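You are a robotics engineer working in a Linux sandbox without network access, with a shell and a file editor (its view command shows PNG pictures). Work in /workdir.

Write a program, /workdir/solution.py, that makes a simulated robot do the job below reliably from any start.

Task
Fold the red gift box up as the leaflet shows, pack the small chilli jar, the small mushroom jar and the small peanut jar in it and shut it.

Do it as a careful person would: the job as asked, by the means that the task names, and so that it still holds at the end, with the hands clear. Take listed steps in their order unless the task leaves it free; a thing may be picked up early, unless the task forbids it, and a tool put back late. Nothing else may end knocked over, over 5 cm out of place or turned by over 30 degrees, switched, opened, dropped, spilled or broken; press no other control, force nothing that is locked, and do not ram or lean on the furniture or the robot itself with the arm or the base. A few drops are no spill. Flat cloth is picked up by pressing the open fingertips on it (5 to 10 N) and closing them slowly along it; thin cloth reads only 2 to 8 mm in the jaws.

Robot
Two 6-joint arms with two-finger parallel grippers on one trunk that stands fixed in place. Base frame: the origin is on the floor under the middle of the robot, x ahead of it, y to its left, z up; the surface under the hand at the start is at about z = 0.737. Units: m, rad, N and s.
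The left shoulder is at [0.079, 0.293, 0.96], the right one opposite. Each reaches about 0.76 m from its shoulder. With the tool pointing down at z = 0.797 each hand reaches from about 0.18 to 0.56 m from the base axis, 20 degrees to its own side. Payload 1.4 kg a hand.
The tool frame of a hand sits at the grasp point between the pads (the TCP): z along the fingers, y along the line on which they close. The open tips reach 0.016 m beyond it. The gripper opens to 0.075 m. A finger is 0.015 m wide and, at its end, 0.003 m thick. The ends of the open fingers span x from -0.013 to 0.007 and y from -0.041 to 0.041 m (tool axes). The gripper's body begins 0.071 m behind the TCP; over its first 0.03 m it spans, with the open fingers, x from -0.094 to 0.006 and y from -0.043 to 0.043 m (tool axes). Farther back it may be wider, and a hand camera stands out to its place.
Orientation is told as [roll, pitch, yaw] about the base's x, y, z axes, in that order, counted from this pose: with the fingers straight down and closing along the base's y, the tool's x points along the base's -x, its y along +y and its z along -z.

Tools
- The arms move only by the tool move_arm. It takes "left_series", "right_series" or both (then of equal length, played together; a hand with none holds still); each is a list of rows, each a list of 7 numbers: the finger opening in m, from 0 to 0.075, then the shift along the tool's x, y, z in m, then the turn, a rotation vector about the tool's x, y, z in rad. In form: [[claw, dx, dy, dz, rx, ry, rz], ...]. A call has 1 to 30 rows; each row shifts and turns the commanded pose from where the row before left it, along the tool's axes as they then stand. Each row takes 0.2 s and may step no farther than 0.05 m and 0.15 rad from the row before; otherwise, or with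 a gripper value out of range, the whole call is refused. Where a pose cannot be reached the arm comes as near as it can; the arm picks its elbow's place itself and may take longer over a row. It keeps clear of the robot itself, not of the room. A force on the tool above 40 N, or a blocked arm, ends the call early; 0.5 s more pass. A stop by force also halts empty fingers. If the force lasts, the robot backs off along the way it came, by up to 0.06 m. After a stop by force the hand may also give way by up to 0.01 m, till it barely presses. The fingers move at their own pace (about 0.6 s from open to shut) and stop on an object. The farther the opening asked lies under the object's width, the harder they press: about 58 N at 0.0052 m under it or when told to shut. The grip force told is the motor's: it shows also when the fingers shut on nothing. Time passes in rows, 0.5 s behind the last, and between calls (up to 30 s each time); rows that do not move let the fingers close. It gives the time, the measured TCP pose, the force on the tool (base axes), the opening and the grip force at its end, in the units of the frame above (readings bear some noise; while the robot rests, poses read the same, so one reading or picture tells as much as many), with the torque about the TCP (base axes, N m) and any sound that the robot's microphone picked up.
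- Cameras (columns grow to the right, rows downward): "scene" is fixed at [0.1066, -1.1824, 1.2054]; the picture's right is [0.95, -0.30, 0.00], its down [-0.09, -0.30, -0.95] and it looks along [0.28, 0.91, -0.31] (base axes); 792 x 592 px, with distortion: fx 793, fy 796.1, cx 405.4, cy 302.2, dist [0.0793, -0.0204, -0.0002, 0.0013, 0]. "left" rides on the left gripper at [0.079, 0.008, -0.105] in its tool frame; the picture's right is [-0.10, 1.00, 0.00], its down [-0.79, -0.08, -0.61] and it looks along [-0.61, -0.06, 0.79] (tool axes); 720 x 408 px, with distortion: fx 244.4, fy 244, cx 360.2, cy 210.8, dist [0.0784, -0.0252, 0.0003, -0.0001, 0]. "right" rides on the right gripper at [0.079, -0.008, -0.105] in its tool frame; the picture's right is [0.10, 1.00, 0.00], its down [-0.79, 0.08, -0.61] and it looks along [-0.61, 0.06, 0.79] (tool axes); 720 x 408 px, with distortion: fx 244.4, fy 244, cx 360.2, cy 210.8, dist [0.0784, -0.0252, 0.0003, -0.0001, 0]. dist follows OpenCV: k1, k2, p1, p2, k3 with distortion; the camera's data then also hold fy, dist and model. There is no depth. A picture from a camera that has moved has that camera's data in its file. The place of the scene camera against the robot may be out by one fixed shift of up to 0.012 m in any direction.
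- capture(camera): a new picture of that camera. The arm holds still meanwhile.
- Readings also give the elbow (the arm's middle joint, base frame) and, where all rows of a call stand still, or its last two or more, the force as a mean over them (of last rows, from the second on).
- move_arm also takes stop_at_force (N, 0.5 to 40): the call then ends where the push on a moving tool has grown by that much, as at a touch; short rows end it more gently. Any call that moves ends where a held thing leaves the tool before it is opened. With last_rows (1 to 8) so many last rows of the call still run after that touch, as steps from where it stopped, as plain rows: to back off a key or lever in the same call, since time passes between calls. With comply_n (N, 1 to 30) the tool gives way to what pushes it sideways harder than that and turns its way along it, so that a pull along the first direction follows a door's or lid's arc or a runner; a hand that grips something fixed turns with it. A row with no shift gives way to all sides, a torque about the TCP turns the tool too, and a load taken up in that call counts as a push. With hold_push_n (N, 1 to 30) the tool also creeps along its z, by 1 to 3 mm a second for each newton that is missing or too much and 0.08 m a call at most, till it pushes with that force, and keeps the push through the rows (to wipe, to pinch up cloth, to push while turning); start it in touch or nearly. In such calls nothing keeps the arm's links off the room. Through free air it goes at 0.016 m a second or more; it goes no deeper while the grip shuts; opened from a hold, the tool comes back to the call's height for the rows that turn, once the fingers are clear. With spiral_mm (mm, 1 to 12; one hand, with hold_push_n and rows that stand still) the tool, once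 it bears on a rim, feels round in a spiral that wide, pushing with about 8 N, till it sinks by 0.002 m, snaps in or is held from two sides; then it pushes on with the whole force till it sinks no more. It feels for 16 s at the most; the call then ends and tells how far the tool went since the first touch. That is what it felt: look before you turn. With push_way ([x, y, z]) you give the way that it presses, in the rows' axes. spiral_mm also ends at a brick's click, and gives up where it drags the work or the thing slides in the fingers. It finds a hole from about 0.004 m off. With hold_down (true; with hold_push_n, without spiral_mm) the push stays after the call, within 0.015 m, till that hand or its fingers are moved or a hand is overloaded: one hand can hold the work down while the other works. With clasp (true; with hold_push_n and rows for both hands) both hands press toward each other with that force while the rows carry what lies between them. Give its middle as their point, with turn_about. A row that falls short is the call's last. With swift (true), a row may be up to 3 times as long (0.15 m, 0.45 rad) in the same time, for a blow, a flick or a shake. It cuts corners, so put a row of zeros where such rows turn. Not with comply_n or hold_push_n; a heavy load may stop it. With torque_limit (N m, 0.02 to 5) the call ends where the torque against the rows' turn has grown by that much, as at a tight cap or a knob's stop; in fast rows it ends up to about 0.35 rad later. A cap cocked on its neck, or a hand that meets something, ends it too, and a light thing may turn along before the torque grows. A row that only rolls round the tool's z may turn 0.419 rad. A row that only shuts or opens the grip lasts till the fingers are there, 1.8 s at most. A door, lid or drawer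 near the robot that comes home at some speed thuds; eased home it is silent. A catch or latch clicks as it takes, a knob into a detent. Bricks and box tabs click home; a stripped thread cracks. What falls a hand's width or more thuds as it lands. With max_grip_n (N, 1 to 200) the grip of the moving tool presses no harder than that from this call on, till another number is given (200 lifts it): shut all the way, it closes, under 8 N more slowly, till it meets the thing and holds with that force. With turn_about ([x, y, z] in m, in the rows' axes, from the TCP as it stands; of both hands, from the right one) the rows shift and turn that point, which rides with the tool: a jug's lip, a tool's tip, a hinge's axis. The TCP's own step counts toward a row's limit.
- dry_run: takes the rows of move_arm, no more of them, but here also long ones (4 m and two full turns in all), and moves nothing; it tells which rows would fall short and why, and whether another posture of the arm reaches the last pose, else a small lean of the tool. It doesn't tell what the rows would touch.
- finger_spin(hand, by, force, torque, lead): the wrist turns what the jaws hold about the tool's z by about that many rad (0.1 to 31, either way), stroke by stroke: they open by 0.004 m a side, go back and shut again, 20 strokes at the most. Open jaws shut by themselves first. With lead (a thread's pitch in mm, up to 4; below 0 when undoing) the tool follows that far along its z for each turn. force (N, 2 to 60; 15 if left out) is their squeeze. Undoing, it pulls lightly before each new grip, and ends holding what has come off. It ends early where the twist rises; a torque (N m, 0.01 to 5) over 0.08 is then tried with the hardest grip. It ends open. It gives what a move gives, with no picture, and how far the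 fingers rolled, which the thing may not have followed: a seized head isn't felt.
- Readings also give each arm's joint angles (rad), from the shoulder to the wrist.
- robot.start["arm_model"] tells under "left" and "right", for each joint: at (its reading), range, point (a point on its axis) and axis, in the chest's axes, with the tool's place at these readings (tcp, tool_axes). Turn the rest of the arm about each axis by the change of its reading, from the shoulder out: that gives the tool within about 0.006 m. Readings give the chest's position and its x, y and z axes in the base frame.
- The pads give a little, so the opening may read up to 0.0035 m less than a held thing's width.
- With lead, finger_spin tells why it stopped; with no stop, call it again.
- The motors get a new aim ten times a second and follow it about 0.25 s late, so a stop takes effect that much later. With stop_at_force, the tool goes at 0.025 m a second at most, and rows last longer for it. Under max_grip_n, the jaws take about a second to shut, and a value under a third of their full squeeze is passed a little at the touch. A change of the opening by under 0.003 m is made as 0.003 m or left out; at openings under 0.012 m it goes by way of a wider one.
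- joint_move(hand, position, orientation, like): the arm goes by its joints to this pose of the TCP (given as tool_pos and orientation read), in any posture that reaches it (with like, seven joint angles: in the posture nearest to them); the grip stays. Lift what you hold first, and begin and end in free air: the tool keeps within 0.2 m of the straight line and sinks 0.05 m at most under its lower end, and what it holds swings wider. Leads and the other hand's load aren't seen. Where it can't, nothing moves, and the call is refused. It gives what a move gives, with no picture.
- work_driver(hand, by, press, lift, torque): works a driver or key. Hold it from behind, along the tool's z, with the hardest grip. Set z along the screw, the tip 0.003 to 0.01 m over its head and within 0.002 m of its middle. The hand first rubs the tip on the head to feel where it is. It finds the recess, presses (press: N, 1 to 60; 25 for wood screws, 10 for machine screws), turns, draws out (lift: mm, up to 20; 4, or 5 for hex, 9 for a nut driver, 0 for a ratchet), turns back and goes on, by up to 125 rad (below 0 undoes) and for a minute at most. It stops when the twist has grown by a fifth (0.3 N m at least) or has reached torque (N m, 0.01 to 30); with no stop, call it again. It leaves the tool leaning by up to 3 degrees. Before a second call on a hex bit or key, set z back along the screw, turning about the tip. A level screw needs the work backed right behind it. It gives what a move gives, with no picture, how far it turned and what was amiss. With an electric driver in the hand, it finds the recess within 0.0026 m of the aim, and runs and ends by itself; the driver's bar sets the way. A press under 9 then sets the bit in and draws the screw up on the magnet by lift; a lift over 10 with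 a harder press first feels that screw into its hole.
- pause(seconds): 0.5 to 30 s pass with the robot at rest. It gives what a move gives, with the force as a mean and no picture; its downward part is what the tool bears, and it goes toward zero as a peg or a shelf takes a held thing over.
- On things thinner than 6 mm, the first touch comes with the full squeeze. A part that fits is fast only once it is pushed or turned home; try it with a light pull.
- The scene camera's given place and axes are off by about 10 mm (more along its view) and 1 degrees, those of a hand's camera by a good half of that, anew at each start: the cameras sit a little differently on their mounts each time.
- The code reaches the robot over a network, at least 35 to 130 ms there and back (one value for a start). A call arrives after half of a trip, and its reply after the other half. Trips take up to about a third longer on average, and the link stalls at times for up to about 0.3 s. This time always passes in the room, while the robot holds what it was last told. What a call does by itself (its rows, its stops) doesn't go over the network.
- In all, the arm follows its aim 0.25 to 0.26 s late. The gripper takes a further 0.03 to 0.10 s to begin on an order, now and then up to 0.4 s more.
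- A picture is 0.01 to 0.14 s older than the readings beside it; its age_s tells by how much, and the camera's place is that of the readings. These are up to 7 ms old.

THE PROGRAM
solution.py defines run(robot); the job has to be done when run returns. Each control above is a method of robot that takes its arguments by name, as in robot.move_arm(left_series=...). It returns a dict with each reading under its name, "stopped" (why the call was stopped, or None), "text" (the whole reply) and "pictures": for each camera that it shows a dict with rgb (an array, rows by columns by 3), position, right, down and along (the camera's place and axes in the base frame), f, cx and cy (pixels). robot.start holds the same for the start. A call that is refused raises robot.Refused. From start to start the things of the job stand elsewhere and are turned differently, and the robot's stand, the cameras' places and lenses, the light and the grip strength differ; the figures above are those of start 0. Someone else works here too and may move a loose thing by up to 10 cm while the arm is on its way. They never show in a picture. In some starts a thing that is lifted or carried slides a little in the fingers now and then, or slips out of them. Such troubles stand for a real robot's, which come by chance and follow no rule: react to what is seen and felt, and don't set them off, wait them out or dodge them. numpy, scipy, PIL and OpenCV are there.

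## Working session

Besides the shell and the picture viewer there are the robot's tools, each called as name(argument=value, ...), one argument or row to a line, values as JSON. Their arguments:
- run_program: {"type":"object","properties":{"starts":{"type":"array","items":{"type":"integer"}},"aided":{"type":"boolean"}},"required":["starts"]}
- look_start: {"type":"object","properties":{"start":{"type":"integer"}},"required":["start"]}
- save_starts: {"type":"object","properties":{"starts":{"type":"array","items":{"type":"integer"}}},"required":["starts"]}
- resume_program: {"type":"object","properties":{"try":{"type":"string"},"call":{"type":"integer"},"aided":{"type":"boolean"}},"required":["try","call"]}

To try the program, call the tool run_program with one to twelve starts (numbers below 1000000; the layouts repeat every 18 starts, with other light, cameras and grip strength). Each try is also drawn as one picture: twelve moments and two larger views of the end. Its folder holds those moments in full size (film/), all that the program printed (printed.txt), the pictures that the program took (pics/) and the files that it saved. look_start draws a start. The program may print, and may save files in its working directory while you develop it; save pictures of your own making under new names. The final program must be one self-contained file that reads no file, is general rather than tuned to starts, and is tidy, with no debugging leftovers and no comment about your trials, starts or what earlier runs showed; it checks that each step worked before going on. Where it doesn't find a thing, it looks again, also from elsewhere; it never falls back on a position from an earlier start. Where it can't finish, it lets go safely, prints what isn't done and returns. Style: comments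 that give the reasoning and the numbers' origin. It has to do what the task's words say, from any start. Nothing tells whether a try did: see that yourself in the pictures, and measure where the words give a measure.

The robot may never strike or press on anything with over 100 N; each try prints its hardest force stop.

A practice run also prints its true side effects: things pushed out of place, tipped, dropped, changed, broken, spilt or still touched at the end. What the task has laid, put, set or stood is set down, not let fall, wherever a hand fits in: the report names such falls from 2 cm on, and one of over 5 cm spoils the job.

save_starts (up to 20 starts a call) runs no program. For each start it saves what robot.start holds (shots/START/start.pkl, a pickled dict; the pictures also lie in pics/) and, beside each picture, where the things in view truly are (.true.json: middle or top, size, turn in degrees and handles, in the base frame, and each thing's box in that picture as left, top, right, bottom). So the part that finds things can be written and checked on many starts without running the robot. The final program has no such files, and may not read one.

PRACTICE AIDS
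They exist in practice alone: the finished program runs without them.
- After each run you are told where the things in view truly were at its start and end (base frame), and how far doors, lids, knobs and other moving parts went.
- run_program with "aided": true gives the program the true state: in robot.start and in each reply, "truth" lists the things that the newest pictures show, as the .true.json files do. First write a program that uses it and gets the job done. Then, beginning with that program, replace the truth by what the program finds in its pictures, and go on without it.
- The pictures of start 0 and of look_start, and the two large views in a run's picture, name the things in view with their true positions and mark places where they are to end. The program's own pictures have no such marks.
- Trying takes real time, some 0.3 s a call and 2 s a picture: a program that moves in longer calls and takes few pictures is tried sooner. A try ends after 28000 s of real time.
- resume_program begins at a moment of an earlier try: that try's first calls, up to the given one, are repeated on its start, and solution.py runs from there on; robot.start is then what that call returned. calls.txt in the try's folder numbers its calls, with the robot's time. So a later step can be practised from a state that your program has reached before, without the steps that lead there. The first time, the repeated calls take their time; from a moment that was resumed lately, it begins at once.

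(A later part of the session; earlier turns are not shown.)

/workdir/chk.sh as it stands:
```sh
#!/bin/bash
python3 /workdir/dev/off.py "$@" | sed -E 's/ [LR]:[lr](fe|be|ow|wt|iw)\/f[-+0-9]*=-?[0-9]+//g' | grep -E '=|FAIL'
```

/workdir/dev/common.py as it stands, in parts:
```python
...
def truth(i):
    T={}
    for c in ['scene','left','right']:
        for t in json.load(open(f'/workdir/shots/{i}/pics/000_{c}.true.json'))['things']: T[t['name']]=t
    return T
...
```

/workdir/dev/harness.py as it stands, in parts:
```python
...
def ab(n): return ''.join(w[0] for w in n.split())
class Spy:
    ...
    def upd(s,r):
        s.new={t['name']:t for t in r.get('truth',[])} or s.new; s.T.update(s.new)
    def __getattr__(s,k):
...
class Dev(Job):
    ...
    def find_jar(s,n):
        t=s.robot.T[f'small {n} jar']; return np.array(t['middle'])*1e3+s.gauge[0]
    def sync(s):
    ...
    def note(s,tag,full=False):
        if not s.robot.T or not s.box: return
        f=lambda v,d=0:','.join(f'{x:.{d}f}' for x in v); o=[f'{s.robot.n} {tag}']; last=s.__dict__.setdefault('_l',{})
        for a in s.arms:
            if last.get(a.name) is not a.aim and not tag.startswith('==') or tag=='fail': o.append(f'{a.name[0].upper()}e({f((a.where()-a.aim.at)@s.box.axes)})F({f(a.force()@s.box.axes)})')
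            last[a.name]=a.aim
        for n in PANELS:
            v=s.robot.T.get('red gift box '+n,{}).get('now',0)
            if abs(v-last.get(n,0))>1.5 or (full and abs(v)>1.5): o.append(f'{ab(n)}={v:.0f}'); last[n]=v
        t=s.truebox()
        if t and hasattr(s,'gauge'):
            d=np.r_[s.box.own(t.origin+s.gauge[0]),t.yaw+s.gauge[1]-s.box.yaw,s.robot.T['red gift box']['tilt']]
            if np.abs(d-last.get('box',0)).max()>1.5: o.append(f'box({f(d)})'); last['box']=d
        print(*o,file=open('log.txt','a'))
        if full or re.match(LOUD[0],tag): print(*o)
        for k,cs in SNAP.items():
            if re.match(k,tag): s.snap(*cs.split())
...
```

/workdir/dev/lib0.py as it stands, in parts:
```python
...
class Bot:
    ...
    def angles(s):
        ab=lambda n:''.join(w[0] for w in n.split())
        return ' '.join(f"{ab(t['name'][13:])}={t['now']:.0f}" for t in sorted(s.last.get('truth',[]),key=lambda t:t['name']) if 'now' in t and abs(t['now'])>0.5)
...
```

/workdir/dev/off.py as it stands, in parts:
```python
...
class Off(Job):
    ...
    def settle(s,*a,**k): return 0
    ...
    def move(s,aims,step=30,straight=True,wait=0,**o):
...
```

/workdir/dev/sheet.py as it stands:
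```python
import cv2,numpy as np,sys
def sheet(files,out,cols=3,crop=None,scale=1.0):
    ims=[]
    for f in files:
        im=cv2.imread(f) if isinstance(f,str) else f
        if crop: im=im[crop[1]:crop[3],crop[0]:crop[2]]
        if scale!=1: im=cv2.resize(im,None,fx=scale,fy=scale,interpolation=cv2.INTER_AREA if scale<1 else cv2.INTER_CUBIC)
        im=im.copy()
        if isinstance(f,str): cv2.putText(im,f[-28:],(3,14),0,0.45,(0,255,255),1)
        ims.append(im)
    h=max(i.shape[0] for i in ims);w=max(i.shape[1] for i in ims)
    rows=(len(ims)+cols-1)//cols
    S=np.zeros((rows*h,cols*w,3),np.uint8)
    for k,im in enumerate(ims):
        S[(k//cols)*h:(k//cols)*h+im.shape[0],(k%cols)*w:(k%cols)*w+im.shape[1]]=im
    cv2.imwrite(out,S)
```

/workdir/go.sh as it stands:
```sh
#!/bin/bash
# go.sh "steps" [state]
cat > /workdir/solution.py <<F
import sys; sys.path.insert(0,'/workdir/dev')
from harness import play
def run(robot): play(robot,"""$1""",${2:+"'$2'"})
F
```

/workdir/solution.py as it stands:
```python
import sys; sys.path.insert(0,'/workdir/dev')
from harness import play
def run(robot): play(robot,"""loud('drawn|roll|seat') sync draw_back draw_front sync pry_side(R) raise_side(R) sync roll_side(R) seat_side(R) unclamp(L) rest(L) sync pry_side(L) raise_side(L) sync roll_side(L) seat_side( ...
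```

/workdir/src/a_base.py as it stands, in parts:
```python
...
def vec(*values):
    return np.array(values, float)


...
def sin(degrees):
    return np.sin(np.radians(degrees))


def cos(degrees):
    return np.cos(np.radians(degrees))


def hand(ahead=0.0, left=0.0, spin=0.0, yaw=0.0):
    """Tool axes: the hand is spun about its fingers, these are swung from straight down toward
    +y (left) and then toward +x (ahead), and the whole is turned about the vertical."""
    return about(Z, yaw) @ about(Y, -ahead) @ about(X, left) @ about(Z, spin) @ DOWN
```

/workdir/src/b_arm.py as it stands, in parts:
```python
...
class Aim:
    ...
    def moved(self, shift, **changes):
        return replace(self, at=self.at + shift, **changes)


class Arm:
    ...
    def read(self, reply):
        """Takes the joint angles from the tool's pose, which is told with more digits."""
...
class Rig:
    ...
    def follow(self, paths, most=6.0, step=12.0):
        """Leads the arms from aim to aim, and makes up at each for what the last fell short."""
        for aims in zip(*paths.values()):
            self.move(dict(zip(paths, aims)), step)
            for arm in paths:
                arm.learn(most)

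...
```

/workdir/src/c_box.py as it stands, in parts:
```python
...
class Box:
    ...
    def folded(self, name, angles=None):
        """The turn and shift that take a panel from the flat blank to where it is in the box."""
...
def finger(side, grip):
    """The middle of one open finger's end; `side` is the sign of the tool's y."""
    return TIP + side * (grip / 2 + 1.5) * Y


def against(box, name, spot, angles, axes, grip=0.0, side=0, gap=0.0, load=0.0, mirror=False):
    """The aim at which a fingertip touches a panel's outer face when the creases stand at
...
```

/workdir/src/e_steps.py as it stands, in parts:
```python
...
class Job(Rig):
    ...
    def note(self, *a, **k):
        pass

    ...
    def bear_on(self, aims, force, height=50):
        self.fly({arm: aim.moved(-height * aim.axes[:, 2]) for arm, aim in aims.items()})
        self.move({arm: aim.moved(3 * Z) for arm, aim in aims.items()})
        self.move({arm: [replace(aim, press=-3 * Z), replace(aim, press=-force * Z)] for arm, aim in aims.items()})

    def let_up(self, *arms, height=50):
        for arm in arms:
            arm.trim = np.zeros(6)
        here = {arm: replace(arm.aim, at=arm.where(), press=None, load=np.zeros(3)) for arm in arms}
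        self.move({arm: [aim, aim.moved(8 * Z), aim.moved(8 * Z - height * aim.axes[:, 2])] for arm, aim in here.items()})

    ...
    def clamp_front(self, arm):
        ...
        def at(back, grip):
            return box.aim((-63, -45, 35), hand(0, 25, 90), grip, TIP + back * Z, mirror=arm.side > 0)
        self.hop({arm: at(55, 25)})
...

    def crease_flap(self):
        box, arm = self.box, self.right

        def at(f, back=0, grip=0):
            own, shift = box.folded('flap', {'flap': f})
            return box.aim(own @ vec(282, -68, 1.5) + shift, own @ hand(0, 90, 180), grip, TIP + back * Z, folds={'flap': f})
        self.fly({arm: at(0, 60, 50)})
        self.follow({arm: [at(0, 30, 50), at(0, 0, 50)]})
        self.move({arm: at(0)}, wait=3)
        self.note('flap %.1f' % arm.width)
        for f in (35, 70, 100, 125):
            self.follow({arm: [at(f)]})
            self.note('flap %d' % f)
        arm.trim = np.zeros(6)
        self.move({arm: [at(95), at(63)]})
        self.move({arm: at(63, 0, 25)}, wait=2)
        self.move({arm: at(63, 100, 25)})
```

```bash
cd /workdir && python3 - <<'E'
p='src/e_steps.py'; s=open(p).read()
a=s.index("    def crease_flap(self):")
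s=s[:a]+'''    def crease_flap(self):
        box, arm = self.box, self.right

        def at(f, lid, back=0, grip=0, load=0):
            folds = {'flap': f, 'lid': lid}
            own, shift = box.folded('flap', folds)
            return box.aim(own @ vec(274, -68, 1.5) + shift, own @ hand(0, 90, 0, 22), grip, TIP + back * Z,
                           -load * box.folded('lid', folds)[0][:, 2], folds=folds)
        self.fly({arm: at(0, 0, 60, 50)})
        self.follow({arm: [at(0, 0, 30, 50), at(0, 0, 0, 50)]})
        self.move({arm: at(0, 0)}, wait=3)
        self.note('flap %.1f' % arm.width)
        for f, lid in ((35, -15), (70, -28), (100, -38), (120, -42)):
            self.follow({arm: [at(f, lid, load=3)]})
            self.note('flap %d' % f)
        self.settle(arm, within=3)
        self.note('flap')
        arm.trim = np.zeros(6)
        self.move({arm: [at(95, -28, load=1.5), at(60, 5)]})
        self.move({arm: at(60, 5, 0, 25)}, wait=2)
        self.move({arm: at(60, 5, 100, 25)})

    def crease_wing(self, arm):
        box, mirror = self.box, arm.side > 0
        lid = box.folded('lid')[0]

        def at(w, gap=0, out=42):
            grip = 0 if w < 50 else out * sin(w) + 12
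            return against(box, 'right lid wing', (195, -92.3 - out), {'right lid wing': w}, lid @ hand(0, 90, 0, 20), grip, 1, gap, 0 if gap else 2.6, mirror)
        w0 = box.angles[arm.name + ' lid wing']
        self.fly({arm: at(w0, 20, 100)})
        self.move({arm: at(w0, 20)})
        for w in (25, 48, 75, 105, 130, 155, 175):
            self.follow({arm: [at(w)]}, 3)
            self.note('wing %d' % w)
        arm.trim = np.zeros(6)
        self.move({arm: replace(arm.aim, grip=0, point=TIP, load=np.zeros(3))}, wait=3, max_grip_n=10)
        self.note('wing %.1f' % arm.width)
        self.move({arm: [at(150, 1), at(120, 1), at(90, 5), at(80, 50)]}, 20, max_grip_n=200)
'''
open(p,'w').write(s)
E
./chk.sh "pack(R,'peanut',(22,-48),45) rest(R) pack(L,'chilli',(22,48),45) pack(L,'mushroom',(-16,0),33) clamp_front(L) crease_flap crease_wing(R) release(L) rest(L) clamp_front(R) crease_wing(L)" X=375 bw=88 fw=88 fe=90 be=90 ow=90 wt=90 iw=90 rlw=13 far=8
```

```text
pack:340  R:rwt/rail=8 R:riw/rail=8
pack:341  R:rwt/rail=4 R:riw/rail=4
pack:340  L:lwt/rail=8 L:liw/rail=8
pack:341  L:lwt/rail=4 L:liw/rail=4
crease_flap:385 {'f': 60, 'l': 5} R:f/f23=-6
crease_wing:400 {'rlw': 75} R:rlw/f+2=-3
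crease_wing:400 {'rlw': 130} R:l/f-12=8 R:rlw/f+-0=-1 R:f/f+42=8
crease_wing:400 {'rlw': 155} R:l/f-46=5 R:f/f+52=-8 R:rlw/f+0=-2
crease_wing:400 {'rlw': 175} R:l/f+1=4 R:f/f+55=-11
crease_wing:403 {'rlw': 175} R:f/f55=-10 R:l/f39=-8 R:rlw/f45=-8
crease_wing:405 {'rlw': 80} R:l/f-50=8 R:f/f+50=-5 R:rlw/f+-2=1
rest:34  L:f/f+75=-2
clamp_front:353  R:rlw/f-20=-6 R:f/f-51=-1
clamp_front:354  R:f/j5=2
crease_wing:400 {'llw': 75} L:llw/f-2=-2
crease_wing:400 {'llw': 130} L:l/f+12=8 L:f/f-42=8
crease_wing:400 {'llw': 155} L:l/f+46=5 L:f/f-53=-7
crease_wing:400 {'llw': 175} L:l/f-0=4 L:f/f-55=-11 L:llw/f-8=-2
crease_wing:403 {'llw': 175} L:f/f55=-10 L:l/f40=-8 L:llw/f45=-8
crease_wing:405 {'llw': 80} L:l/f+49=8 L:f/f-50=-5 L:llw/f--2=1
```

```bash
cd /workdir && python3 - <<'E'
p='src/e_steps.py'; s=open(p).read()
s=s.replace("def at(w, gap=0, out=42):","def at(w, gap=0, out=36):")
s=s.replace("(195, -92.3 - out), {'right lid wing': w}, lid @ hand(0, 90, 0, 20)","(172, -92.3 - out), {'right lid wing': w}, lid @ hand(0, 90, 0, 12)")
s=s.replace("self.move({arm: replace(arm.aim, grip=0, point=TIP, load=np.zeros(3))}, wait=3, max_grip_n=10)","self.move({arm: replace(arm.aim, grip=0, point=finger(-arm.side, 6), load=np.zeros(3))}, wait=3, max_grip_n=10)")
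s=s.replace("at(80, 50)]","at(80, 25), at(80, 70)]")
s=s.replace("hand(0, 25, 90), grip","hand(0, 40, 90), grip").replace("(-63, -45, 35)","(-63, -40, 40)")
open(p,'w').write(s)
E
./chk.sh "_clamp_front(L) crease_wing(R) release(L) rest(L) clamp_front(R) crease_wing(L)" X=375 bw=88 fw=88 fe=90 be=90 ow=90 wt=90 iw=90 rlw=13 far=8 f=60
```

```text
FAILED crease_wing(R) the right hand does not reach [ 441. -195.  852.] [397]
```

```bash
cd /workdir && sed -i 's/lid @ hand(0, 90, 0, 12)/lid @ hand(0, 90, 0, np.interp(w - gap, (60, 140), (32, 12)))/' src/e_steps.py
./chk.sh "_clamp_front(L) crease_wing(R) release(L) rest(L) clamp_front(R) crease_wing(L)" X=375 bw=88 fw=88 fe=90 be=90 ow=90 wt=90 iw=90 rlw=13 far=8 f=60
```

```text
crease_wing:400 {'rlw': 25} R:rlw/f34=-3
crease_wing:400 {'rlw': 75} R:rlw/f+19=-4
crease_wing:400 {'rlw': 155} R:l/f-1=6 R:rlw/f+2=-1
crease_wing:400 {'rlw': 175} R:l/f+0=3
crease_wing:405 {'rlw': 80} R:rlw/f+-3=1
rest:34  L:f/f+77=5
clamp_front:353  R:rlw/f-13=3
clamp_front:354  R:f/j5=5
crease_wing:398 {'llw': 0} L:llw/f42=7
crease_wing:400 {'llw': 25} L:llw/f36=-3
crease_wing:400 {'llw': 75} L:llw/f-17=-4
crease_wing:400 {'llw': 155} L:l/f+2=6
crease_wing:400 {'llw': 175} L:l/f-0=3
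crease_wing:405 {'llw': 80} L:llw/f--1=1
```

```bash
cd /workdir && ./go.sh "loud('jar|flap|wing|clamp') unclamp(R) unclamp(L) rest sync pack(R,'peanut',(22,-48),45) rest(R) pack(L,'chilli',(22,48),45) pack(L,'mushroom',(-16,0),33) sync clamp_front(L) sync crease_flap sync crease_wing(R)" 065_start12/s319.pkl
```

```text
(no output)
```

resume_program(
  try="065_start12",
  call=319,
  aided=true,
)

```text
start 12: the program ran to its end; ended at 469 s after 8 calls; force stops 0; side effects: none; picture: runs/066_start12/film.png
truly, at the start (base frame, m): red gift box middle [0.41, 0.004, 0.737], turned -94.0 degrees; small chilli jar middle [0.498, 0.3, 0.755], turned -107.0 degrees; red gift box inside top [0.413, 0.003, 0.738], turned -94.0 degrees; small mushroom jar middle [0.661, 0.23, 0.755], turned -100.0 degrees; small peanut jar middle [0.446, -0.357, 0.755], turned 10.0 degrees; red gift box right front ear middle [0.309, -0.118, 0.737], turned to -0.0 degrees (shut 90.0, open 0.0); red gift box left front ear middle [0.325, 0.137, 0.737], turned to -0.0 degrees (shut 90.0, open 0.0); red gift box front wall middle [0.316, 0.01, 0.737], turned to 0.0 degrees (shut 90.0, open 0.0); red gift box right outer wall middle [0.401, -0.132, 0.737], turned to 0.0 degrees (shut 90.0, open 0.0); red gift box left outer wall middle [0.418, 0.139, 0.737], turned to 0.0 degrees (shut 90.0, open 0.0); red gift box left wall top middle [0.421, 0.175, 0.737], turned to 0.0 degrees (shut 90.0, open 0.0); red gift box right wall top middle [0.399, -0.168, 0.737], turned to 0.0 degrees (shut 90.0, open 0.0); red gift box left inner wall middle [0.423, 0.21, 0.737], turned to 0.0 degrees (shut 90.0, open 0.0); red gift box right inner wall middle [0.396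, -0.203, 0.737], turned to 0.0 degrees (shut 90.0, open 0.0); red gift box right back ear middle [0.494, -0.129, 0.737], turned to 0.0 degrees (shut 90.0, open 0.0); red gift box left back ear middle [0.51, 0.125, 0.737], turned to 0.0 degrees (shut 90.0, open 0.0)
truly, at the end (base frame, m): red gift box middle [0.375, 0.008, 0.737], turned -90.0 degrees; small chilli jar middle [0.522, 0.296, 0.755], turned -109.0 degrees; red gift box inside top [0.379, 0.008, 0.738], turned -90.0 degrees; small mushroom jar middle [0.661, 0.23, 0.755], turned -100.0 degrees; small peanut jar middle [0.446, -0.35, 0.755], turned 11.0 degrees; red gift box left lid wing middle [0.439, 0.125, 0.863], turned to 0.0 degrees (shut 90.0, open 0.0); red gift box right lid wing middle [0.435, -0.107, 0.863], turned to 11.8 degrees (shut 90.0, open 0.0); red gift box left wall top middle [0.375, 0.109, 0.802], turned to 89.1 degrees (shut 90.0, open 0.0); red gift box right wall top middle [0.376, -0.092, 0.802], turned to 81.9 degrees (shut 90.0, open 0.0); red gift box left front ear middle [0.341, 0.108, 0.769], turned to 89.5 degrees (shut 90.0, open 0.0); red gift box left outer wall middle [0.375, 0.112, 0.77], turned to 89.6 degrees (shut 90.0, open 0.0); red gift box left inner wall middle [0.375, 0.105, 0.77], turned to 90.2 degrees (shut 90.0, open 0.0); red gift box right outer wall middle [0.376, -0.095, 0.77], turned to 89.6 degrees (shut 90.0, open 0.0); red gift box left back ear middle [0.41, 0.109, 0.769], turned to 89.5 degrees (shut 90.0, open 0.0); red gift box right back ear middle [0.41, -0.092, 0.769], turned to 89.5 degrees (shut 90.0, open 0.0); red gift box tuck flap middle [0.441, 0.008, 0.951], turned to 0.0 degrees (shut 90.0, open 0.0)
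truly, parts that move: red gift box right front ear turns from 90 (shut) to 0 (open) degrees: -0 at the start, -0 to 90.8 on the way, 89.5 at the end; red gift box left front ear turns from 90 (shut) to 0 (open) degrees: -0 at the start, -0 to 91.3 on the way, 89.5 at the end; red gift box front wall turns from 90 (shut) to 0 (open) degrees: 0 at the start, 0 to 88.4 on the way, 88.2 at the end; red gift box right outer wall turns from 90 (shut) to 0 (open) degrees: 0 at the start, 0 to 90.4 on the way, 89.6 at the end; red gift box left outer wall turns from 90 (shut) to 0 (open) degrees: 0 at the start, 0 to 90.4 on the way, 89.6 at the end; red gift box left wall top turns from 90 (shut) to 0 (open) degrees: 0 at the start, -0.1 to 99.4 on the way, 89.1 at the end; red gift box right wall top turns from 90 (shut) to 0 (open) degrees: 0 at the start, 0 to 92.8 on the way, 81.9 at the end; red gift box left inner wall turns from 90 (shut) to 0 (open) degrees: 0 at the start, 0 to 110.4 on the way, 90.2 at the end
322 == unclamp(R) t=8 fw=88 bw=88 lfe=90 lbe=90 low=90 lwt=90 liw=90 rfe=90 rbe=90 row=90 rwt=82 riw=97 rlw=12 box(4,-1,0,-1,1)
325 == unclamp(L) t=13 fw=88 bw=88 lfe=90 lbe=90 low=90 lwt=89 liw=90 rfe=90 rbe=90 row=90 rwt=82 riw=97 rlw=12
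326 == rest t=15 fw=88 bw=88 lfe=90 lbe=90 low=90 lwt=89 liw=90 rfe=90 rbe=90 row=90 rwt=82 riw=97 rlw=12
KeyError('middle') [('pack', 324), ('find_jar', 43)]
326 fail Le(-0,0,-2)F(0,0,1) Re(-1,0,-3)F(0,-0,3) fw=88 bw=88 lfe=90 lbe=90 low=90 lwt=89 liw=90 rfe=90 rbe=90 row=90 rwt=82 riw=97 rlw=12 box(0,0,0,0,0)
```

```bash
cd /workdir && sed -i "s/t\['middle'\]/t['centre']/" dev/harness.py && python3 -c "
import sys; sys.path.insert(0,'dev')
import common; print(common.truth(12)['small chilli jar'])" && ./go.sh "loud('jar|flap|wing|clamp') sync pack(R,'peanut',(22,-48),45) rest(R) pack(L,'chilli',(22,48),45) pack(L,'mushroom',(-16,0),33) sync clamp_front(L) sync crease_flap sync crease_wing(R)" 066_start12/s326.pkl
python3 - <<'E'
p='/workdir/dev/harness.py'; s=open(p).read()
s=s.replace("if abs(v-last.get(n,0))>1.5 or (full and abs(v)>1.5): o.append(f'{ab(n)}={v:.0f}'); last[n]=v","""if abs(v-last.get(n,0))>1.5 or (full and abs(v-last.get(n+'!',0))>1.5):
                o.append(f'{ab(n)}={v:.0f}'); last[n]=v
                if full: last[n+'!']=v""")
s=s.replace("s.new={t['name']:t for t in","s.new={t['name'].replace('tuck ',''):t for t in")
open(p,'w').write(s)
E
```

```text
{'name': 'small chilli jar', 'centre': [0.498, 0.3, 0.755], 'size': [0.046, 0.046, 0.039], 'yaw': -107.0, 'tilt': 0, 'foot_top_z': [0.735, 0.774], 'box': [530, 248, 569, 279]}
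```

resume_program(
  try="066_start12",
  call=326,
  aided=true,
)

```text
start 12: the program ran to its end; ended at 592 s after 79 calls; force stops 0; side effects: giftbox front is still touched; picture: runs/067_start12/film.png
truly, at the start (base frame, m): red gift box middle [0.41, 0.004, 0.737], turned -94.0 degrees; small chilli jar middle [0.498, 0.3, 0.755], turned -107.0 degrees; red gift box inside top [0.413, 0.003, 0.738], turned -94.0 degrees; small mushroom jar middle [0.661, 0.23, 0.755], turned -100.0 degrees; small peanut jar middle [0.446, -0.357, 0.755], turned 10.0 degrees; red gift box right front ear middle [0.309, -0.118, 0.737], turned to -0.0 degrees (shut 90.0, open 0.0); red gift box left front ear middle [0.325, 0.137, 0.737], turned to -0.0 degrees (shut 90.0, open 0.0); red gift box front wall middle [0.316, 0.01, 0.737], turned to 0.0 degrees (shut 90.0, open 0.0); red gift box right outer wall middle [0.401, -0.132, 0.737], turned to 0.0 degrees (shut 90.0, open 0.0); red gift box left outer wall middle [0.418, 0.139, 0.737], turned to 0.0 degrees (shut 90.0, open 0.0); red gift box left wall top middle [0.421, 0.175, 0.737], turned to 0.0 degrees (shut 90.0, open 0.0); red gift box right wall top middle [0.399, -0.168, 0.737], turned to 0.0 degrees (shut 90.0, open 0.0); red gift box left inner wall middle [0.423, 0.21, 0.737], turned to 0.0 degrees (shut 90.0, open 0.0); red gift box right inner wall middle [0.396, -0.203, 0.737], turned to 0.0 degrees (shut 90.0, open 0.0); red gift box right back ear middle [0.494, -0.129, 0.737], turned to 0.0 degrees (shut 90.0, open 0.0); red gift box left back ear middle [0.51, 0.125, 0.737], turned to 0.0 degrees (shut 90.0, open 0.0)
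truly, at the end (base frame, m): red gift box middle [0.37, 0.011, 0.737], turned -91.0 degrees; small chilli jar middle [0.397, 0.057, 0.758], turned -110.0 degrees; small mushroom jar middle [0.358, 0.008, 0.758], turned -94.0 degrees; small peanut jar middle [0.391, -0.036, 0.758], turned 17.0 degrees; red gift box front wall middle [0.309, 0.012, 0.769], turned to 90.1 degrees (shut 90.0, open 0.0); red gift box left front ear middle [0.337, 0.112, 0.768], turned to 89.5 degrees (shut 90.0, open 0.0); red gift box right lid wing middle [0.419, -0.105, 0.862], turned to 13.6 degrees (shut 90.0, open 0.0); red gift box left inner wall middle [0.371, 0.108, 0.77], turned to 90.3 degrees (shut 90.0, open 0.0); red gift box left wall top middle [0.371, 0.111, 0.802], turned to 89.1 degrees (shut 90.0, open 0.0); red gift box left outer wall middle [0.371, 0.115, 0.77], turned to 89.6 degrees (shut 90.0, open 0.0); red gift box left back ear middle [0.405, 0.111, 0.768], turned to 89.6 degrees (shut 90.0, open 0.0); red gift box right wall top middle [0.369, -0.089, 0.802], turned to 81.9 degrees (shut 90.0, open 0.0); red gift box back wall middle [0.431, 0.01, 0.77], turned to 91.1 degrees (shut 90.0, open 0.0); red gift box right outer wall middle [0.369, -0.092, 0.77], turned to 89.6 degrees (shut 90.0, open 0.0); red gift box lid middle [0.426, 0.01, 0.862], turned to 2.8 degrees (shut 90.0, open 0.0); red gift box left lid wing middle [0.428, 0.127, 0.862], turned to 0.0 degrees (shut 90.0, open 0.0)
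truly, parts that move: red gift box right front ear turns from 90 (shut) to 0 (open) degrees: -0 at the start, -0 to 89.8 on the way, 89.6 at the end; red gift box left front ear turns from 90 (shut) to 0 (open) degrees: -0 at the start, -0 to 89.8 on the way, 89.5 at the end; red gift box front wall turns from 90 (shut) to 0 (open) degrees: 0 at the start, 0 to 90.8 on the way, 90.1 at the end; red gift box right outer wall turns from 90 (shut) to 0 (open) degrees: 0 at the start, 0 to 90.3 on the way, 89.6 at the end; red gift box left outer wall turns from 90 (shut) to 0 (open) degrees: 0 at the start, 0 to 90.2 on the way, 89.6 at the end; red gift box left wall top turns from 90 (shut) to 0 (open) degrees: 0 at the start, 0 to 90 on the way, 89.1 at the end; red gift box right wall top turns from 90 (shut) to 0 (open) degrees: 0 at the start, 0 to 81.9 on the way, 81.9 at the end; red gift box left inner wall turns from 90 (shut) to 0 (open) degrees: 0 at the start, 0 to 90.5 on the way, 90.3 at the end
332 jar 44.7 Le(0,0,-1)F(-0,0,0) Re(-0,-0,0)F(2,-0,-3) box(0,0,0,0,0)
335 jar over Re(1,-1,-0)F(-1,-0,1)
338 jar down Re(1,3,3)F(1,0,-4)
341 == pack(R,'peanut',(22,-48),45) t=23 fw=89 bw=89 lfe=90 lbe=90 low=90 lwt=89 liw=90 rfe=90 rbe=90 row=90 rwt=82 riw=97 rlw=12 box(-1,-2,0,1,0)
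342 == rest(R) t=24
348 jar 45.0 Le(1,-1,1)F(1,0,-2)
351 jar over Le(-0,0,-1)F(-1,-0,2)
354 jar down Le(1,-3,3)F(-1,0,-2) box(-1,-1,0,0,0)
357 == pack(L,'chilli',(22,48),45) t=46 box(-2,4,0,-0,0)
363 jar 45.0 Le(1,-1,2)F(1,0,-2)
366 jar over Le(0,-1,-0)F(0,-0,0)
369 jar down Le(2,-1,2)F(0,-0,-4)
372 == pack(L,'mushroom',(-16,0),33) t=68
379 clamp 2.3 Le(2,-1,-0)F(-0,0,-15) box(-2,-0,0,0,0)
379 == clamp_front(L) t=78
383 flap 2.1 Re(1,-0,1)F(-1,0,-1) box(-0,0,0,-0,0)
384 flap 35 Re(-0,-2,1)F(4,3,-3) bw=86 l=-9 f=32
385 flap 70 Re(-2,-1,3)F(5,4,-4) l=-20 f=66
386 flap 100 Re(-2,0,3)F(5,3,-3) l=-30 f=97
387 flap 120 Re(0,-2,4)F(5,4,-3) l=-34 f=118
391 flap l=-37
394 == crease_flap t=142 bw=91 l=-10 f=65
397 wing 25 Re(-6,-0,-1)F(-2,2,-1) l=-6 rlw=24
398 wing 48 Re(6,-1,1)F(-3,2,-1) l=-4 rlw=28
399 wing 75 Re(10,-4,2)F(-2,4,-1) fw=91 l=7
400 wing 105 Re(18,-3,2)F(-3,4,-1) l=15 rlw=15
401 wing 130 Re(12,-3,4)F(-4,3,-1)
402 wing 155 Re(9,-2,1)F(-2,2,-1) l=11 rlw=20
403 wing 175 Re(4,-2,-2)F(-1,1,-1) l=6
404 wing 0.0 Re(5,-3,-2)F(-1,0,-0) rlw=21
405 == crease_wing(R) t=198 l=3 rlw=14 box(-2,-1,0,-1,0)
```

```bash
cd /workdir
python3 - <<'E'
p='src/e_steps.py'; s=open(p).read()
a=s.index("    def crease_wing(self, arm):")
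s=s[:a]+'''    def crease_wing(self, arm):
        box, mirror = self.box, arm.side > 0
        rest = box.angles['lid']

        def at(w, gap=0, out=38, fork=False):
            folds = {'right lid wing': w, 'lid': 0 if fork else rest + (0 if gap else 15 * cos(w))}
            axes = hand(0, np.interp(w, (50, 75, 130), (62, 70, 78)), np.interp(w, (30, 72), (25, 90)))
            return against(box, 'right lid wing', (170, -92.3 - out), folds, axes, fork * (out * sin(w) + 12), 1, gap, 0 if gap else 2.8, mirror)
        w0 = box.angles[arm.name + ' lid wing']
        self.fly({arm: at(w0, 20, 90)})
        self.move({arm: at(w0, 20)})
        for w in (25, 50, 72):
            self.follow({arm: [at(w)]}, 3)
            self.note('wing %d' % w)
        self.move({arm: at(72, fork=True)}, wait=2)
        for w in (105, 130, 155, 175):
            self.follow({arm: [at(w, fork=True)]}, 3)
            self.note('wing %d' % w)
        arm.trim = np.zeros(6)
        self.move({arm: replace(arm.aim, grip=0, point=finger(-arm.side, 6), load=np.zeros(3))}, wait=3, max_grip_n=10)
        self.note('wing %.1f' % arm.width)
        self.move({arm: [at(150, 1, fork=True), at(120, 1, fork=True), at(90, 5, fork=True), at(80, 25, fork=True)]}, 20, max_grip_n=200)
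        self.fly({arm: box.aim((0, -190, 130), hand(0, 50, 70), OPEN, mirror=mirror)})
'''
open(p,'w').write(s)
E
./chk.sh "_clamp_front(L) crease_wing(R) release(L) rest(L) clamp_front(R) crease_wing(L)" X=372 bw=88 fw=88 fe=90 be=90 ow=90 wt=90 iw=90 rlw=13 far=8 f=65 l=-10
./go.sh "loud('wing|clamp') sync crease_wing(R) release(L) rest(L) sync clamp_front(R) sync crease_wing(L) release(R) rest snap('scene')" 067_start12/s394.pkl
```

```text
crease_wing:403 {'rlw': 72, 'l': 0} R:rlw/f+4=-2
crease_wing:408 {'rlw': 175, 'l': 0} R:l/f49=-5 R:rlw/f49=-5
crease_wing:410 {'rlw': 80, 'l': 0} R:l/f-41=6 R:rlw/f+-2=1
crease_wing:401 {'llw': 25, 'l': 8} R:f/j5=-0
crease_wing:401 {'llw': 72, 'l': -1} R:f/j5=2
crease_wing:403 {'llw': 72, 'l': 0} L:llw/f-4=-3 R:f/j5=6
crease_wing:405 {'llw': 155, 'l': 0} L:llw/f-0=-1
crease_wing:408 {'llw': 175, 'l': 0} L:l/f49=-5 L:llw/f49=-5
crease_wing:410 {'llw': 80, 'l': 0} L:l/f+41=6 L:llw/f--1=2
crease_wing:411  R:f/j5=7
```

```bash
cd /workdir && sed -i 's/(-63, -40, 40), hand(0, 40, 90)/(-63, -40, 44), hand(0, 56, 90)/' src/e_steps.py
./chk.sh "clamp_front(R) crease_wing(L)" X=372 bw=88 fw=88 fe=90 be=90 ow=90 wt=90 iw=90 rlw=89 far=12 f=65 l=-5 | grep R:
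```

```text
clamp_front:353  R:fw/f+-3=11
clamp_front:354  R:fw/f+12=10
```

resume_program(
  try="067_start12",
  call=394,
  aided=true,
)

```text
start 12: the program ran to its end; ended at 647 s after 48 calls; force stops 0; side effects: none; picture: runs/068_start12/film.png
truly, at the start (base frame, m): red gift box middle [0.41, 0.004, 0.737], turned -94.0 degrees; small chilli jar middle [0.498, 0.3, 0.755], turned -107.0 degrees; red gift box inside top [0.413, 0.003, 0.738], turned -94.0 degrees; small mushroom jar middle [0.661, 0.23, 0.755], turned -100.0 degrees; small peanut jar middle [0.446, -0.357, 0.755], turned 10.0 degrees; red gift box right front ear middle [0.309, -0.118, 0.737], turned to -0.0 degrees (shut 90.0, open 0.0); red gift box left front ear middle [0.325, 0.137, 0.737], turned to -0.0 degrees (shut 90.0, open 0.0); red gift box front wall middle [0.316, 0.01, 0.737], turned to 0.0 degrees (shut 90.0, open 0.0); red gift box right outer wall middle [0.401, -0.132, 0.737], turned to 0.0 degrees (shut 90.0, open 0.0); red gift box left outer wall middle [0.418, 0.139, 0.737], turned to 0.0 degrees (shut 90.0, open 0.0); red gift box left wall top middle [0.421, 0.175, 0.737], turned to 0.0 degrees (shut 90.0, open 0.0); red gift box right wall top middle [0.399, -0.168, 0.737], turned to 0.0 degrees (shut 90.0, open 0.0); red gift box left inner wall middle [0.423, 0.21, 0.737], turned to 0.0 degrees (shut 90.0, open 0.0); red gift box right inner wall middle [0.396, -0.203, 0.737], turned to 0.0 degrees (shut 90.0, open 0.0); red gift box right back ear middle [0.494, -0.129, 0.737], turned to 0.0 degrees (shut 90.0, open 0.0); red gift box left back ear middle [0.51, 0.125, 0.737], turned to 0.0 degrees (shut 90.0, open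 0.0)
truly, at the end (base frame, m): red gift box middle [0.382, 0.01, 0.737], turned -90.0 degrees; small chilli jar middle [0.408, 0.056, 0.758], turned -109.0 degrees; red gift box inside top [0.386, 0.01, 0.738], turned -90.0 degrees; small mushroom jar middle [0.371, 0.007, 0.758], turned -93.0 degrees; small peanut jar middle [0.404, -0.036, 0.758], turned 18.0 degrees; red gift box left lid wing middle [0.425, 0.101, 0.865], turned to 94.6 degrees (shut 90.0, open 0.0); red gift box right lid wing middle [0.439, -0.103, 0.863], turned to 25.5 degrees (shut 90.0, open 0.0); red gift box left wall top middle [0.382, 0.111, 0.802], turned to 89.0 degrees (shut 90.0, open 0.0); red gift box right wall top middle [0.382, -0.09, 0.802], turned to 81.8 degrees (shut 90.0, open 0.0); red gift box left front ear middle [0.348, 0.11, 0.768], turned to 89.5 degrees (shut 90.0, open 0.0); red gift box left outer wall middle [0.382, 0.114, 0.77], turned to 89.6 degrees (shut 90.0, open 0.0); red gift box left inner wall middle [0.382, 0.107, 0.77], turned to 90.3 degrees (shut 90.0, open 0.0); red gift box right outer wall middle [0.382, -0.093, 0.77], turned to 89.6 degrees (shut 90.0, open 0.0); red gift box right inner wall middle [0.382, -0.086, 0.771], turned to 97.5 degrees (shut 90.0, open 0.0); red gift box tuck flap middle [0.43, 0.01, 0.936], turned to 65.7 degrees (shut 90.0, open 0.0); red gift box lid middle [0.449, 0.01, 0.862], turned to -7.0 degrees (shut 90.0, open 0.0)
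truly, parts that move: red gift box right front ear turns from 90 (shut) to 0 (open) degrees: -0 at the start, -0 to 89.6 on the way, 89.6 at the end; red gift box left front ear turns from 90 (shut) to 0 (open) degrees: -0 at the start, -0 to 89.6 on the way, 89.5 at the end; red gift box front wall turns from 90 (shut) to 0 (open) degrees: 0 at the start, 0 to 91.2 on the way, 89.8 at the end; red gift box right outer wall turns from 90 (shut) to 0 (open) degrees: 0 at the start, 0 to 89.6 on the way, 89.6 at the end; red gift box left outer wall turns from 90 (shut) to 0 (open) degrees: 0 at the start, 0 to 89.6 on the way, 89.6 at the end; red gift box left wall top turns from 90 (shut) to 0 (open) degrees: 0 at the start, 0 to 89.1 on the way, 89 at the end; red gift box right wall top turns from 90 (shut) to 0 (open) degrees: 0 at the start, 0 to 81.9 on the way, 81.8 at the end; red gift box left inner wall turns from 90 (shut) to 0 (open) degrees: 0 at the start, 0 to 90.3 on the way, 90.3 at the end
397 wing 25 Le(2,-2,0)F(-0,1,-14) Re(-6,-0,-2)F(-2,2,-0) bw=91 l=-10 f=65 rlw=32
398 wing 50 Re(3,-1,1)F(-2,2,0) rlw=48
399 wing 72 Re(5,-1,0)F(-1,3,-0) l=-7 rlw=67
401 wing 105 Re(3,4,8)F(-1,1,-0) l=-10 rlw=35
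402 wing 130 Re(6,-2,1)F(-0,1,-0)
403 wing 155 Re(8,-9,1)F(0,4,-2) rlw=29 box(1,2,0,1,0)
    ## 404 move_arm 592.2 stopped in row 1 (right hand): the held thing left the tool; the commanded pose is now the measured one ["right joints allow a turn about the tool's z of: [2.793, -1.396]"]
    ## 405 joint_move 593.1 None []
    ## 406 joint_move 593.9 None []
407 wing 175 Re(8,-9,-0)F(2,8,-2) l=-5 rlw=20 box(5,6,0,3,0)
408 wing 3.9 Re(13,-10,-1)F(-0,5,-2) l=-0 rlw=11
410 == crease_wing(R) t=70 bw=91 f=66 rlw=26
413 == release(L) t=75 box(3,5,0,2,0)
414 == rest(L) t=77 l=-8
421 clamp 2.6 Re(-0,3,1)F(-0,-1,-15) box(0,0,0,-0,0)
421 == clamp_front(R) t=89
424 wing 25 Le(1,-0,-0)F(-3,-1,-0) fw=91 llw=20 box(-1,1,0,1,1)
425 wing 50 Le(-0,0,0)F(-2,-2,-1) llw=45
426 wing 72 Le(3,2,-1)F(-2,-3,0) l=-1 llw=63
428 wing 105 Le(2,-1,2)F(-1,-2,0) l=-9 llw=103
429 wing 130 Le(7,5,3)F(-1,-4,-1) llw=113 box(1,-2,0,-1,0)
430 wing 155 Le(11,10,3)F(1,-8,-3) llw=125 box(4,-5,0,-3,0)
    ## 431 move_arm 631.1 stopped in row 1 (left hand): the held thing left the tool; the commanded pose is now the measured one ["left joints allow a turn about the tool's z of: [1.222, -2.967]"]
    ## 432 joint_move 632.0 None []
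    ## 433 joint_move 632.8 None []
434 wing 175 Le(17,9,3)F(1,-6,-2) l=-6 llw=150 box(8,-9,0,-4,0)
435 wing 5.2 Le(15,10,4)F(-0,-5,-2) l=1 llw=172
437 == crease_wing(L) t=168 l=1 llw=95 box(6,-7,0,-2,0)
440 == release(R) t=178
441 == rest t=180
```

```bash
cd /workdir
python3 - <<'E'
p='src/e_steps.py'; s=open(p).read()
a=s.index("    def crease_wing(self, arm):")
s=s[:a]+'''    def crease_wing(self, arm):
        box, mirror = self.box, arm.side > 0
        rest = box.angles['lid']

        def at(w, gap=0, out=34, fork=False):
            folds = {'right lid wing': w, 'lid': rest + (0 if gap or fork else 9 * cos(w))}
            axes = hand(0, np.interp(w, (50, 75, 130), (62, 70, 78)), np.interp(w, (30, 72), (25, 90 + rest)))
            spot = np.interp(w, (30, 72), (172, 184)), -92.3 - out
            return against(box, 'right lid wing', spot, folds, axes, fork * (out * sin(w) + 22), 1, gap, 0 if gap else 2.8, mirror)
        w0 = box.angles[arm.name + ' lid wing']
        self.fly({arm: at(w0, 20, 90)})
        self.move({arm: at(w0, 20)})
        for w in (25, 50, 72):
            self.follow({arm: [at(w)]}, 3)
            self.note('wing %d' % w)
        self.move({arm: at(72, fork=True)}, wait=2)
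        self.follow({arm: [at(105, fork=True)]}, 3)
        self.note('wing')
        arm.trim = np.zeros(6)
        self.move({arm: [at(140, fork=True), replace(at(175, out=28), load=np.zeros(3))]}, 8, wait=4, max_grip_n=10)
        self.note('wing %.1f' % arm.width)
        self.move({arm: [at(150, 1, fork=True), at(120, 1, fork=True), at(90, 5, fork=True), at(80, 25, fork=True)]}, 20, max_grip_n=200)
        self.fly({arm: box.aim((0, -190, 130), hand(0, 50, 70), OPEN, mirror=mirror)})

    def tuck(self):
        box, arm = self.box, self.right

        def at(lid, flap, gap=0):
            folds = {'lid': lid, 'flap': flap}
            own, shift = box.folded('flap', folds)
            load = own @ vec(1.3, 0, 3.5) * (not gap)
            return box.aim(own @ vec(246.4 + 30, 0, -gap) + shift, hand(25, 0, 90), 42, TIP - 21 * -Y, load, folds=folds)
        l0, f0 = box.angles['lid'], box.angles['flap']
        self.fly({arm: at(l0, f0, 30).moved(-150 * Y)})
        self.follow({arm: [at(l0, f0, 30), at(l0, f0, 4)]}, step=30)
        for lid, flap in ((l0 + 4, 85), (20, 92), (36, 92)):
            self.follow({arm: [at(lid, flap)]}, 3)
            self.note('tuck')
        self.bear_on({self.left: box.aim((73, 20, 3), hand(0, -52))}, 12, 130)
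        for lid, flap in ((48, 100), (54, 108), (62, 108), (70, 104), (76, 100)):
            self.follow({arm: [at(lid, flap)]}, 4)
            self.note('tuck')
'''
open(p,'w').write(s)
E
./chk.sh "_clamp_front(L) crease_wing(R) _release(L) _rest set(rlw=93,llw=93,l=0) tuck" X=372 bw=88 fw=88 fe=90 be=90 ow=90 wt=90 iw=90 rlw=13 far=8 f=65 l=-10;  python3 -c "
import sys; sys.path.insert(0,'src')
from a_base import *; print(hand(25,0,90).round(2))"
```

```text
crease_wing:404 {'rlw': 72, 'l': -10} R:rlw/f+8=-4
crease_wing:408 {'rlw': 175, 'l': -19} R:rlw/f27=-5 R:l/f28=-5
crease_wing:410 {'rlw': 80, 'l': -10} R:rlw/f+-2=2
tuck:423 {'l': 0, 'f': 65} R:f/f+-3=2
tuck:425 {'l': 20, 'f': 92} R:f/f+-0=-1
tuck:427  L:bw/f79=2 L:l/f78=2 L:llw/f13=3
tuck:427  L:lbe/rail=3 L:low/rail=4 L:lwt/rail=8 L:liw/rail=8 L:llw/rail=4
tuck:429 {'l': 54, 'f': 108} L:llw/rail=5
tuck:429 {'l': 76, 'f': 100} R:l/f-1=-3 R:fw/f+0=4
[[-0.   -0.91  0.42]
 [-1.    0.    0.  ]
 [-0.   -0.42 -0.91]]
```

```bash
cd /workdir && python3 - <<'E'
p='src/e_steps.py'; s=open(p).read()
s=s.replace("replace(at(175, out=28), load=np.zeros(3))]","replace(at(175, 0.1, 28, True), grip=0, point=finger(-arm.side, 6))]")
s=s.replace("TIP - 21 * -Y","TIP + 21 * Y")
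s=s.replace("        self.bear_on({self.left: box.aim((73, 20, 3), hand(0, -52))}, 12, 130)\n","""        stop = box.aim((73, 20, 3), hand(0, -52))
        self.fly({self.left: [stop.moved(vec(20, 150, 70)), stop.moved(vec(20, 0, 15))]}, True)
        self.follow({self.left: [stop.moved(vec(4, 0, 4)), stop]})
        self.move({self.left: [replace(stop, press=-force * Z) for force in (3, 12)]})
""")
s+='''        for lid in (76, 84, 92):
            own, shift = box.folded('lid', {'lid': lid})
            self.follow({arm: [box.aim(own @ vec(222, 0, 0) + shift, hand(15, 0, 90), 70, TIP - 35 * Y, -3 * Z, folds={'lid': lid, 'flap': 90})]})
            self.note('tuck')
        self.move({arm: replace(arm.aim, press=-8 * Z)})
        self.note('tuck')
        self.let_up(arm)
'''
open(p,'w').write(s)
E
./chk.sh "tuck" X=372 bw=88 fw=88 fe=90 be=90 ow=90 wt=90 iw=90 lw=93 far=8 f=65
./go.sh "loud('wing|tuck') snapat(tuck='scene') sync crease_wing(R) release(L) rest(L) sync clamp_front(R) sync crease_wing(L) release(R) rest snap('scene','left','right') sync tuck snap('scene')" 067_start12/s394.pkl
```

```text
tuck:423 {'l': 0, 'f': 65} R:f/f+-3=2
tuck:425 {'l': 20, 'f': 92} R:f/f+-0=-1
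tuck:429  L:bw/f78=6 L:l/f77=6 L:lbe/rail=7 L:low/rail=8
tuck:429  L:bw/f78=2 L:l/f78=2 L:lbe/rail=3 L:low/rail=4 L:lwt/rail=8 L:liw/rail=8 L:llw/rail=4
tuck:432 {'l': 54, 'f': 108} L:llw/rail=5
tuck:432 {'l': 76, 'f': 100} R:l/f-1=-3 R:fw/f+0=4
tuck:440 {'l': 92, 'f': 90} R:l/f--1=0
```

resume_program(
  try="067_start12",
  call=394,
  aided=true,
)

```text
start 12: the program ran to its end; ended at 663 s after 71 calls; force stops 0; side effects: giftbox left dust is still touched; picture: runs/069_start12/film.png
truly, at the start (base frame, m): red gift box middle [0.41, 0.004, 0.737], turned -94.0 degrees; small chilli jar middle [0.498, 0.3, 0.755], turned -107.0 degrees; red gift box inside top [0.413, 0.003, 0.738], turned -94.0 degrees; small mushroom jar middle [0.661, 0.23, 0.755], turned -100.0 degrees; small peanut jar middle [0.446, -0.357, 0.755], turned 10.0 degrees; red gift box right front ear middle [0.309, -0.118, 0.737], turned to -0.0 degrees (shut 90.0, open 0.0); red gift box left front ear middle [0.325, 0.137, 0.737], turned to -0.0 degrees (shut 90.0, open 0.0); red gift box front wall middle [0.316, 0.01, 0.737], turned to 0.0 degrees (shut 90.0, open 0.0); red gift box right outer wall middle [0.401, -0.132, 0.737], turned to 0.0 degrees (shut 90.0, open 0.0); red gift box left outer wall middle [0.418, 0.139, 0.737], turned to 0.0 degrees (shut 90.0, open 0.0); red gift box left wall top middle [0.421, 0.175, 0.737], turned to 0.0 degrees (shut 90.0, open 0.0); red gift box right wall top middle [0.399, -0.168, 0.737], turned to 0.0 degrees (shut 90.0, open 0.0); red gift box left inner wall middle [0.423, 0.21, 0.737], turned to 0.0 degrees (shut 90.0, open 0.0); red gift box right inner wall middle [0.396, -0.203, 0.737], turned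 to 0.0 degrees (shut 90.0, open 0.0); red gift box right back ear middle [0.494, -0.129, 0.737], turned to 0.0 degrees (shut 90.0, open 0.0); red gift box left back ear middle [0.51, 0.125, 0.737], turned to 0.0 degrees (shut 90.0, open 0.0)
truly, at the end (base frame, m): red gift box middle [0.339, 0.004, 0.737], turned -94.0 degrees; small chilli jar middle [0.371, 0.048, 0.758], turned -114.0 degrees; red gift box inside top [0.343, 0.004, 0.738], turned -94.0 degrees; small mushroom jar middle [0.328, 0.002, 0.758], turned -98.0 degrees; small peanut jar middle [0.358, -0.045, 0.758], turned 13.0 degrees; red gift box back wall middle [0.399, -0.001, 0.77], turned to 91.2 degrees (shut 90.0, open 0.0); red gift box tuck flap middle [0.28, 0.009, 0.792], turned to 98.0 degrees (shut 90.0, open 0.0); red gift box lid middle [0.34, 0.004, 0.811], turned to 79.7 degrees (shut 90.0, open 0.0); red gift box front wall middle [0.277, 0.009, 0.769], turned to 88.8 degrees (shut 90.0, open 0.0); red gift box left inner wall middle [0.346, 0.1, 0.769], turned to 84.6 degrees (shut 90.0, open 0.0); red gift box left outer wall middle [0.347, 0.107, 0.77], turned to 89.6 degrees (shut 90.0, open 0.0); red gift box left wall top middle [0.346, 0.104, 0.802], turned to 94.8 degrees (shut 90.0, open 0.0); red gift box left lid wing middle [0.349, 0.118, 0.821], turned to -22.4 degrees (shut 90.0, open 0.0); red gift box right wall top middle [0.331, -0.096, 0.802], turned to 94.9 degrees (shut 90.0, open 0.0); red gift box left front ear middle [0.312, 0.107, 0.769], turned to 89.5 degrees (shut 90.0, open 0.0); red gift box right lid wing middle [0.331, -0.11, 0.82], turned to -19.7 degrees (shut 90.0, open 0.0)
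truly, parts that move: red gift box right front ear turns from 90 (shut) to 0 (open) degrees: -0 at the start, -0 to -0 on the way, -0 at the end; red gift box left front ear turns from 90 (shut) to 0 (open) degrees: -0 at the start, -0 to 89.6 on the way, 89.5 at the end; red gift box front wall turns from 90 (shut) to 0 (open) degrees: 0 at the start, 0 to 91.2 on the way, 88.8 at the end; red gift box right outer wall turns from 90 (shut) to 0 (open) degrees: 0 at the start, 0 to 89.6 on the way, 89.5 at the end; red gift box left outer wall turns from 90 (shut) to 0 (open) degrees: 0 at the start, 0 to 89.6 on the way, 89.6 at the end; red gift box left wall top turns from 90 (shut) to 0 (open) degrees: 0 at the start, 0 to 94.8 on the way, 94.8 at the end; red gift box right wall top turns from 90 (shut) to 0 (open) degrees: 0 at the start, 0 to 94.9 on the way, 94.9 at the end; red gift box left inner wall turns from 90 (shut) to 0 (open) degrees: 0 at the start, 0 to 90.3 on the way, 84.6 at the end
397 wing 25 Le(2,-2,0)F(-0,1,-14) Re(-4,0,-0)F(-2,2,-0) bw=91 l=-7 f=65 rlw=30
398 wing 50 Re(5,-3,-2)F(-2,3,-0) rlw=37
399 wing 72 Re(9,-2,0)F(-2,4,-0) fw=91 l=2 rlw=32 box(-0,0,0,-0,2)
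401 wing Re(10,-2,7)F(-3,4,-1) l=13 rlw=17 box(-0,1,0,-0,0)
402 wing 17.2 Re(4,-3,1)F(-0,2,-1) fw=90 l=4 rlw=20
404 == crease_wing(R) t=56 bw=91 l=2 f=66 rlw=16
407 == release(L) t=60
408 == rest(L) t=63 l=-1 f=60
415 == clamp_front(R) t=75
418 wing 25 Le(1,1,-2)F(-3,-1,0) llw=14
419 wing 50 Le(7,0,3)F(-3,-2,-0) l=13 box(-2,0,0,1,2)
420 wing 72 Le(8,1,3)F(-4,-3,-1) fw=91 l=16 llw=10
422 wing Le(7,4,3)F(-3,-4,-1) l=20 box(-4,1,0,2,1)
423 wing 16.9 Le(8,3,4)F(-2,-1,-1) fw=90 l=10 llw=8
425 == crease_wing(L) t=133 l=1 llw=1
428 == release(R) t=142
429 == rest t=145
436 tuck Re(-10,0,-5)F(-1,0,-1) l=13 f=88 box(-0,-0,0,-0,0)
438 tuck Re(5,0,2)F(-1,0,-1) l=20 f=95
440 tuck Re(10,1,4)F(-1,0,-2) l=26 f=104 rlw=13
446 tuck Le(2,-1,1)F(-0,-1,-13) Re(12,1,12)F(-0,1,-4) l=34 f=110 rwt=86 riw=94 rlw=9 box(-1,-2,0,-1,0)
448 tuck Re(8,1,9)F(0,1,-5) l=43 f=113 rwt=90 riw=89 rlw=6
450 tuck Re(3,2,8)F(1,1,-7) l=55 f=110 lwt=91 liw=88 llw=-5 rwt=94 riw=87 rlw=-1
452 tuck Re(3,0,3)F(1,0,-5) l=70 f=103 lwt=94 liw=86 llw=-14 rlw=-12 box(2,-2,0,-0,0)
454 tuck Re(4,0,6)F(1,1,-6) l=77 f=100 llw=-18 rlw=-17
456 tuck Re(1,1,-5)F(-3,-0,-3) box(-28,-5,0,-6,0)
458 tuck Re(2,2,2)F(-3,-0,-4) l=81 f=97 llw=-24
460 tuck Re(1,2,7)F(-2,-0,-7) l=89 f=91 llw=-31
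462 tuck Re(2,4,8)F(-1,-0,-18)
464 == tuck t=216 l=80 f=98 lwt=95 liw=85 llw=-22 rwt=95 riw=85 rlw=-20 box(-29,-7,0,-6,0)
```

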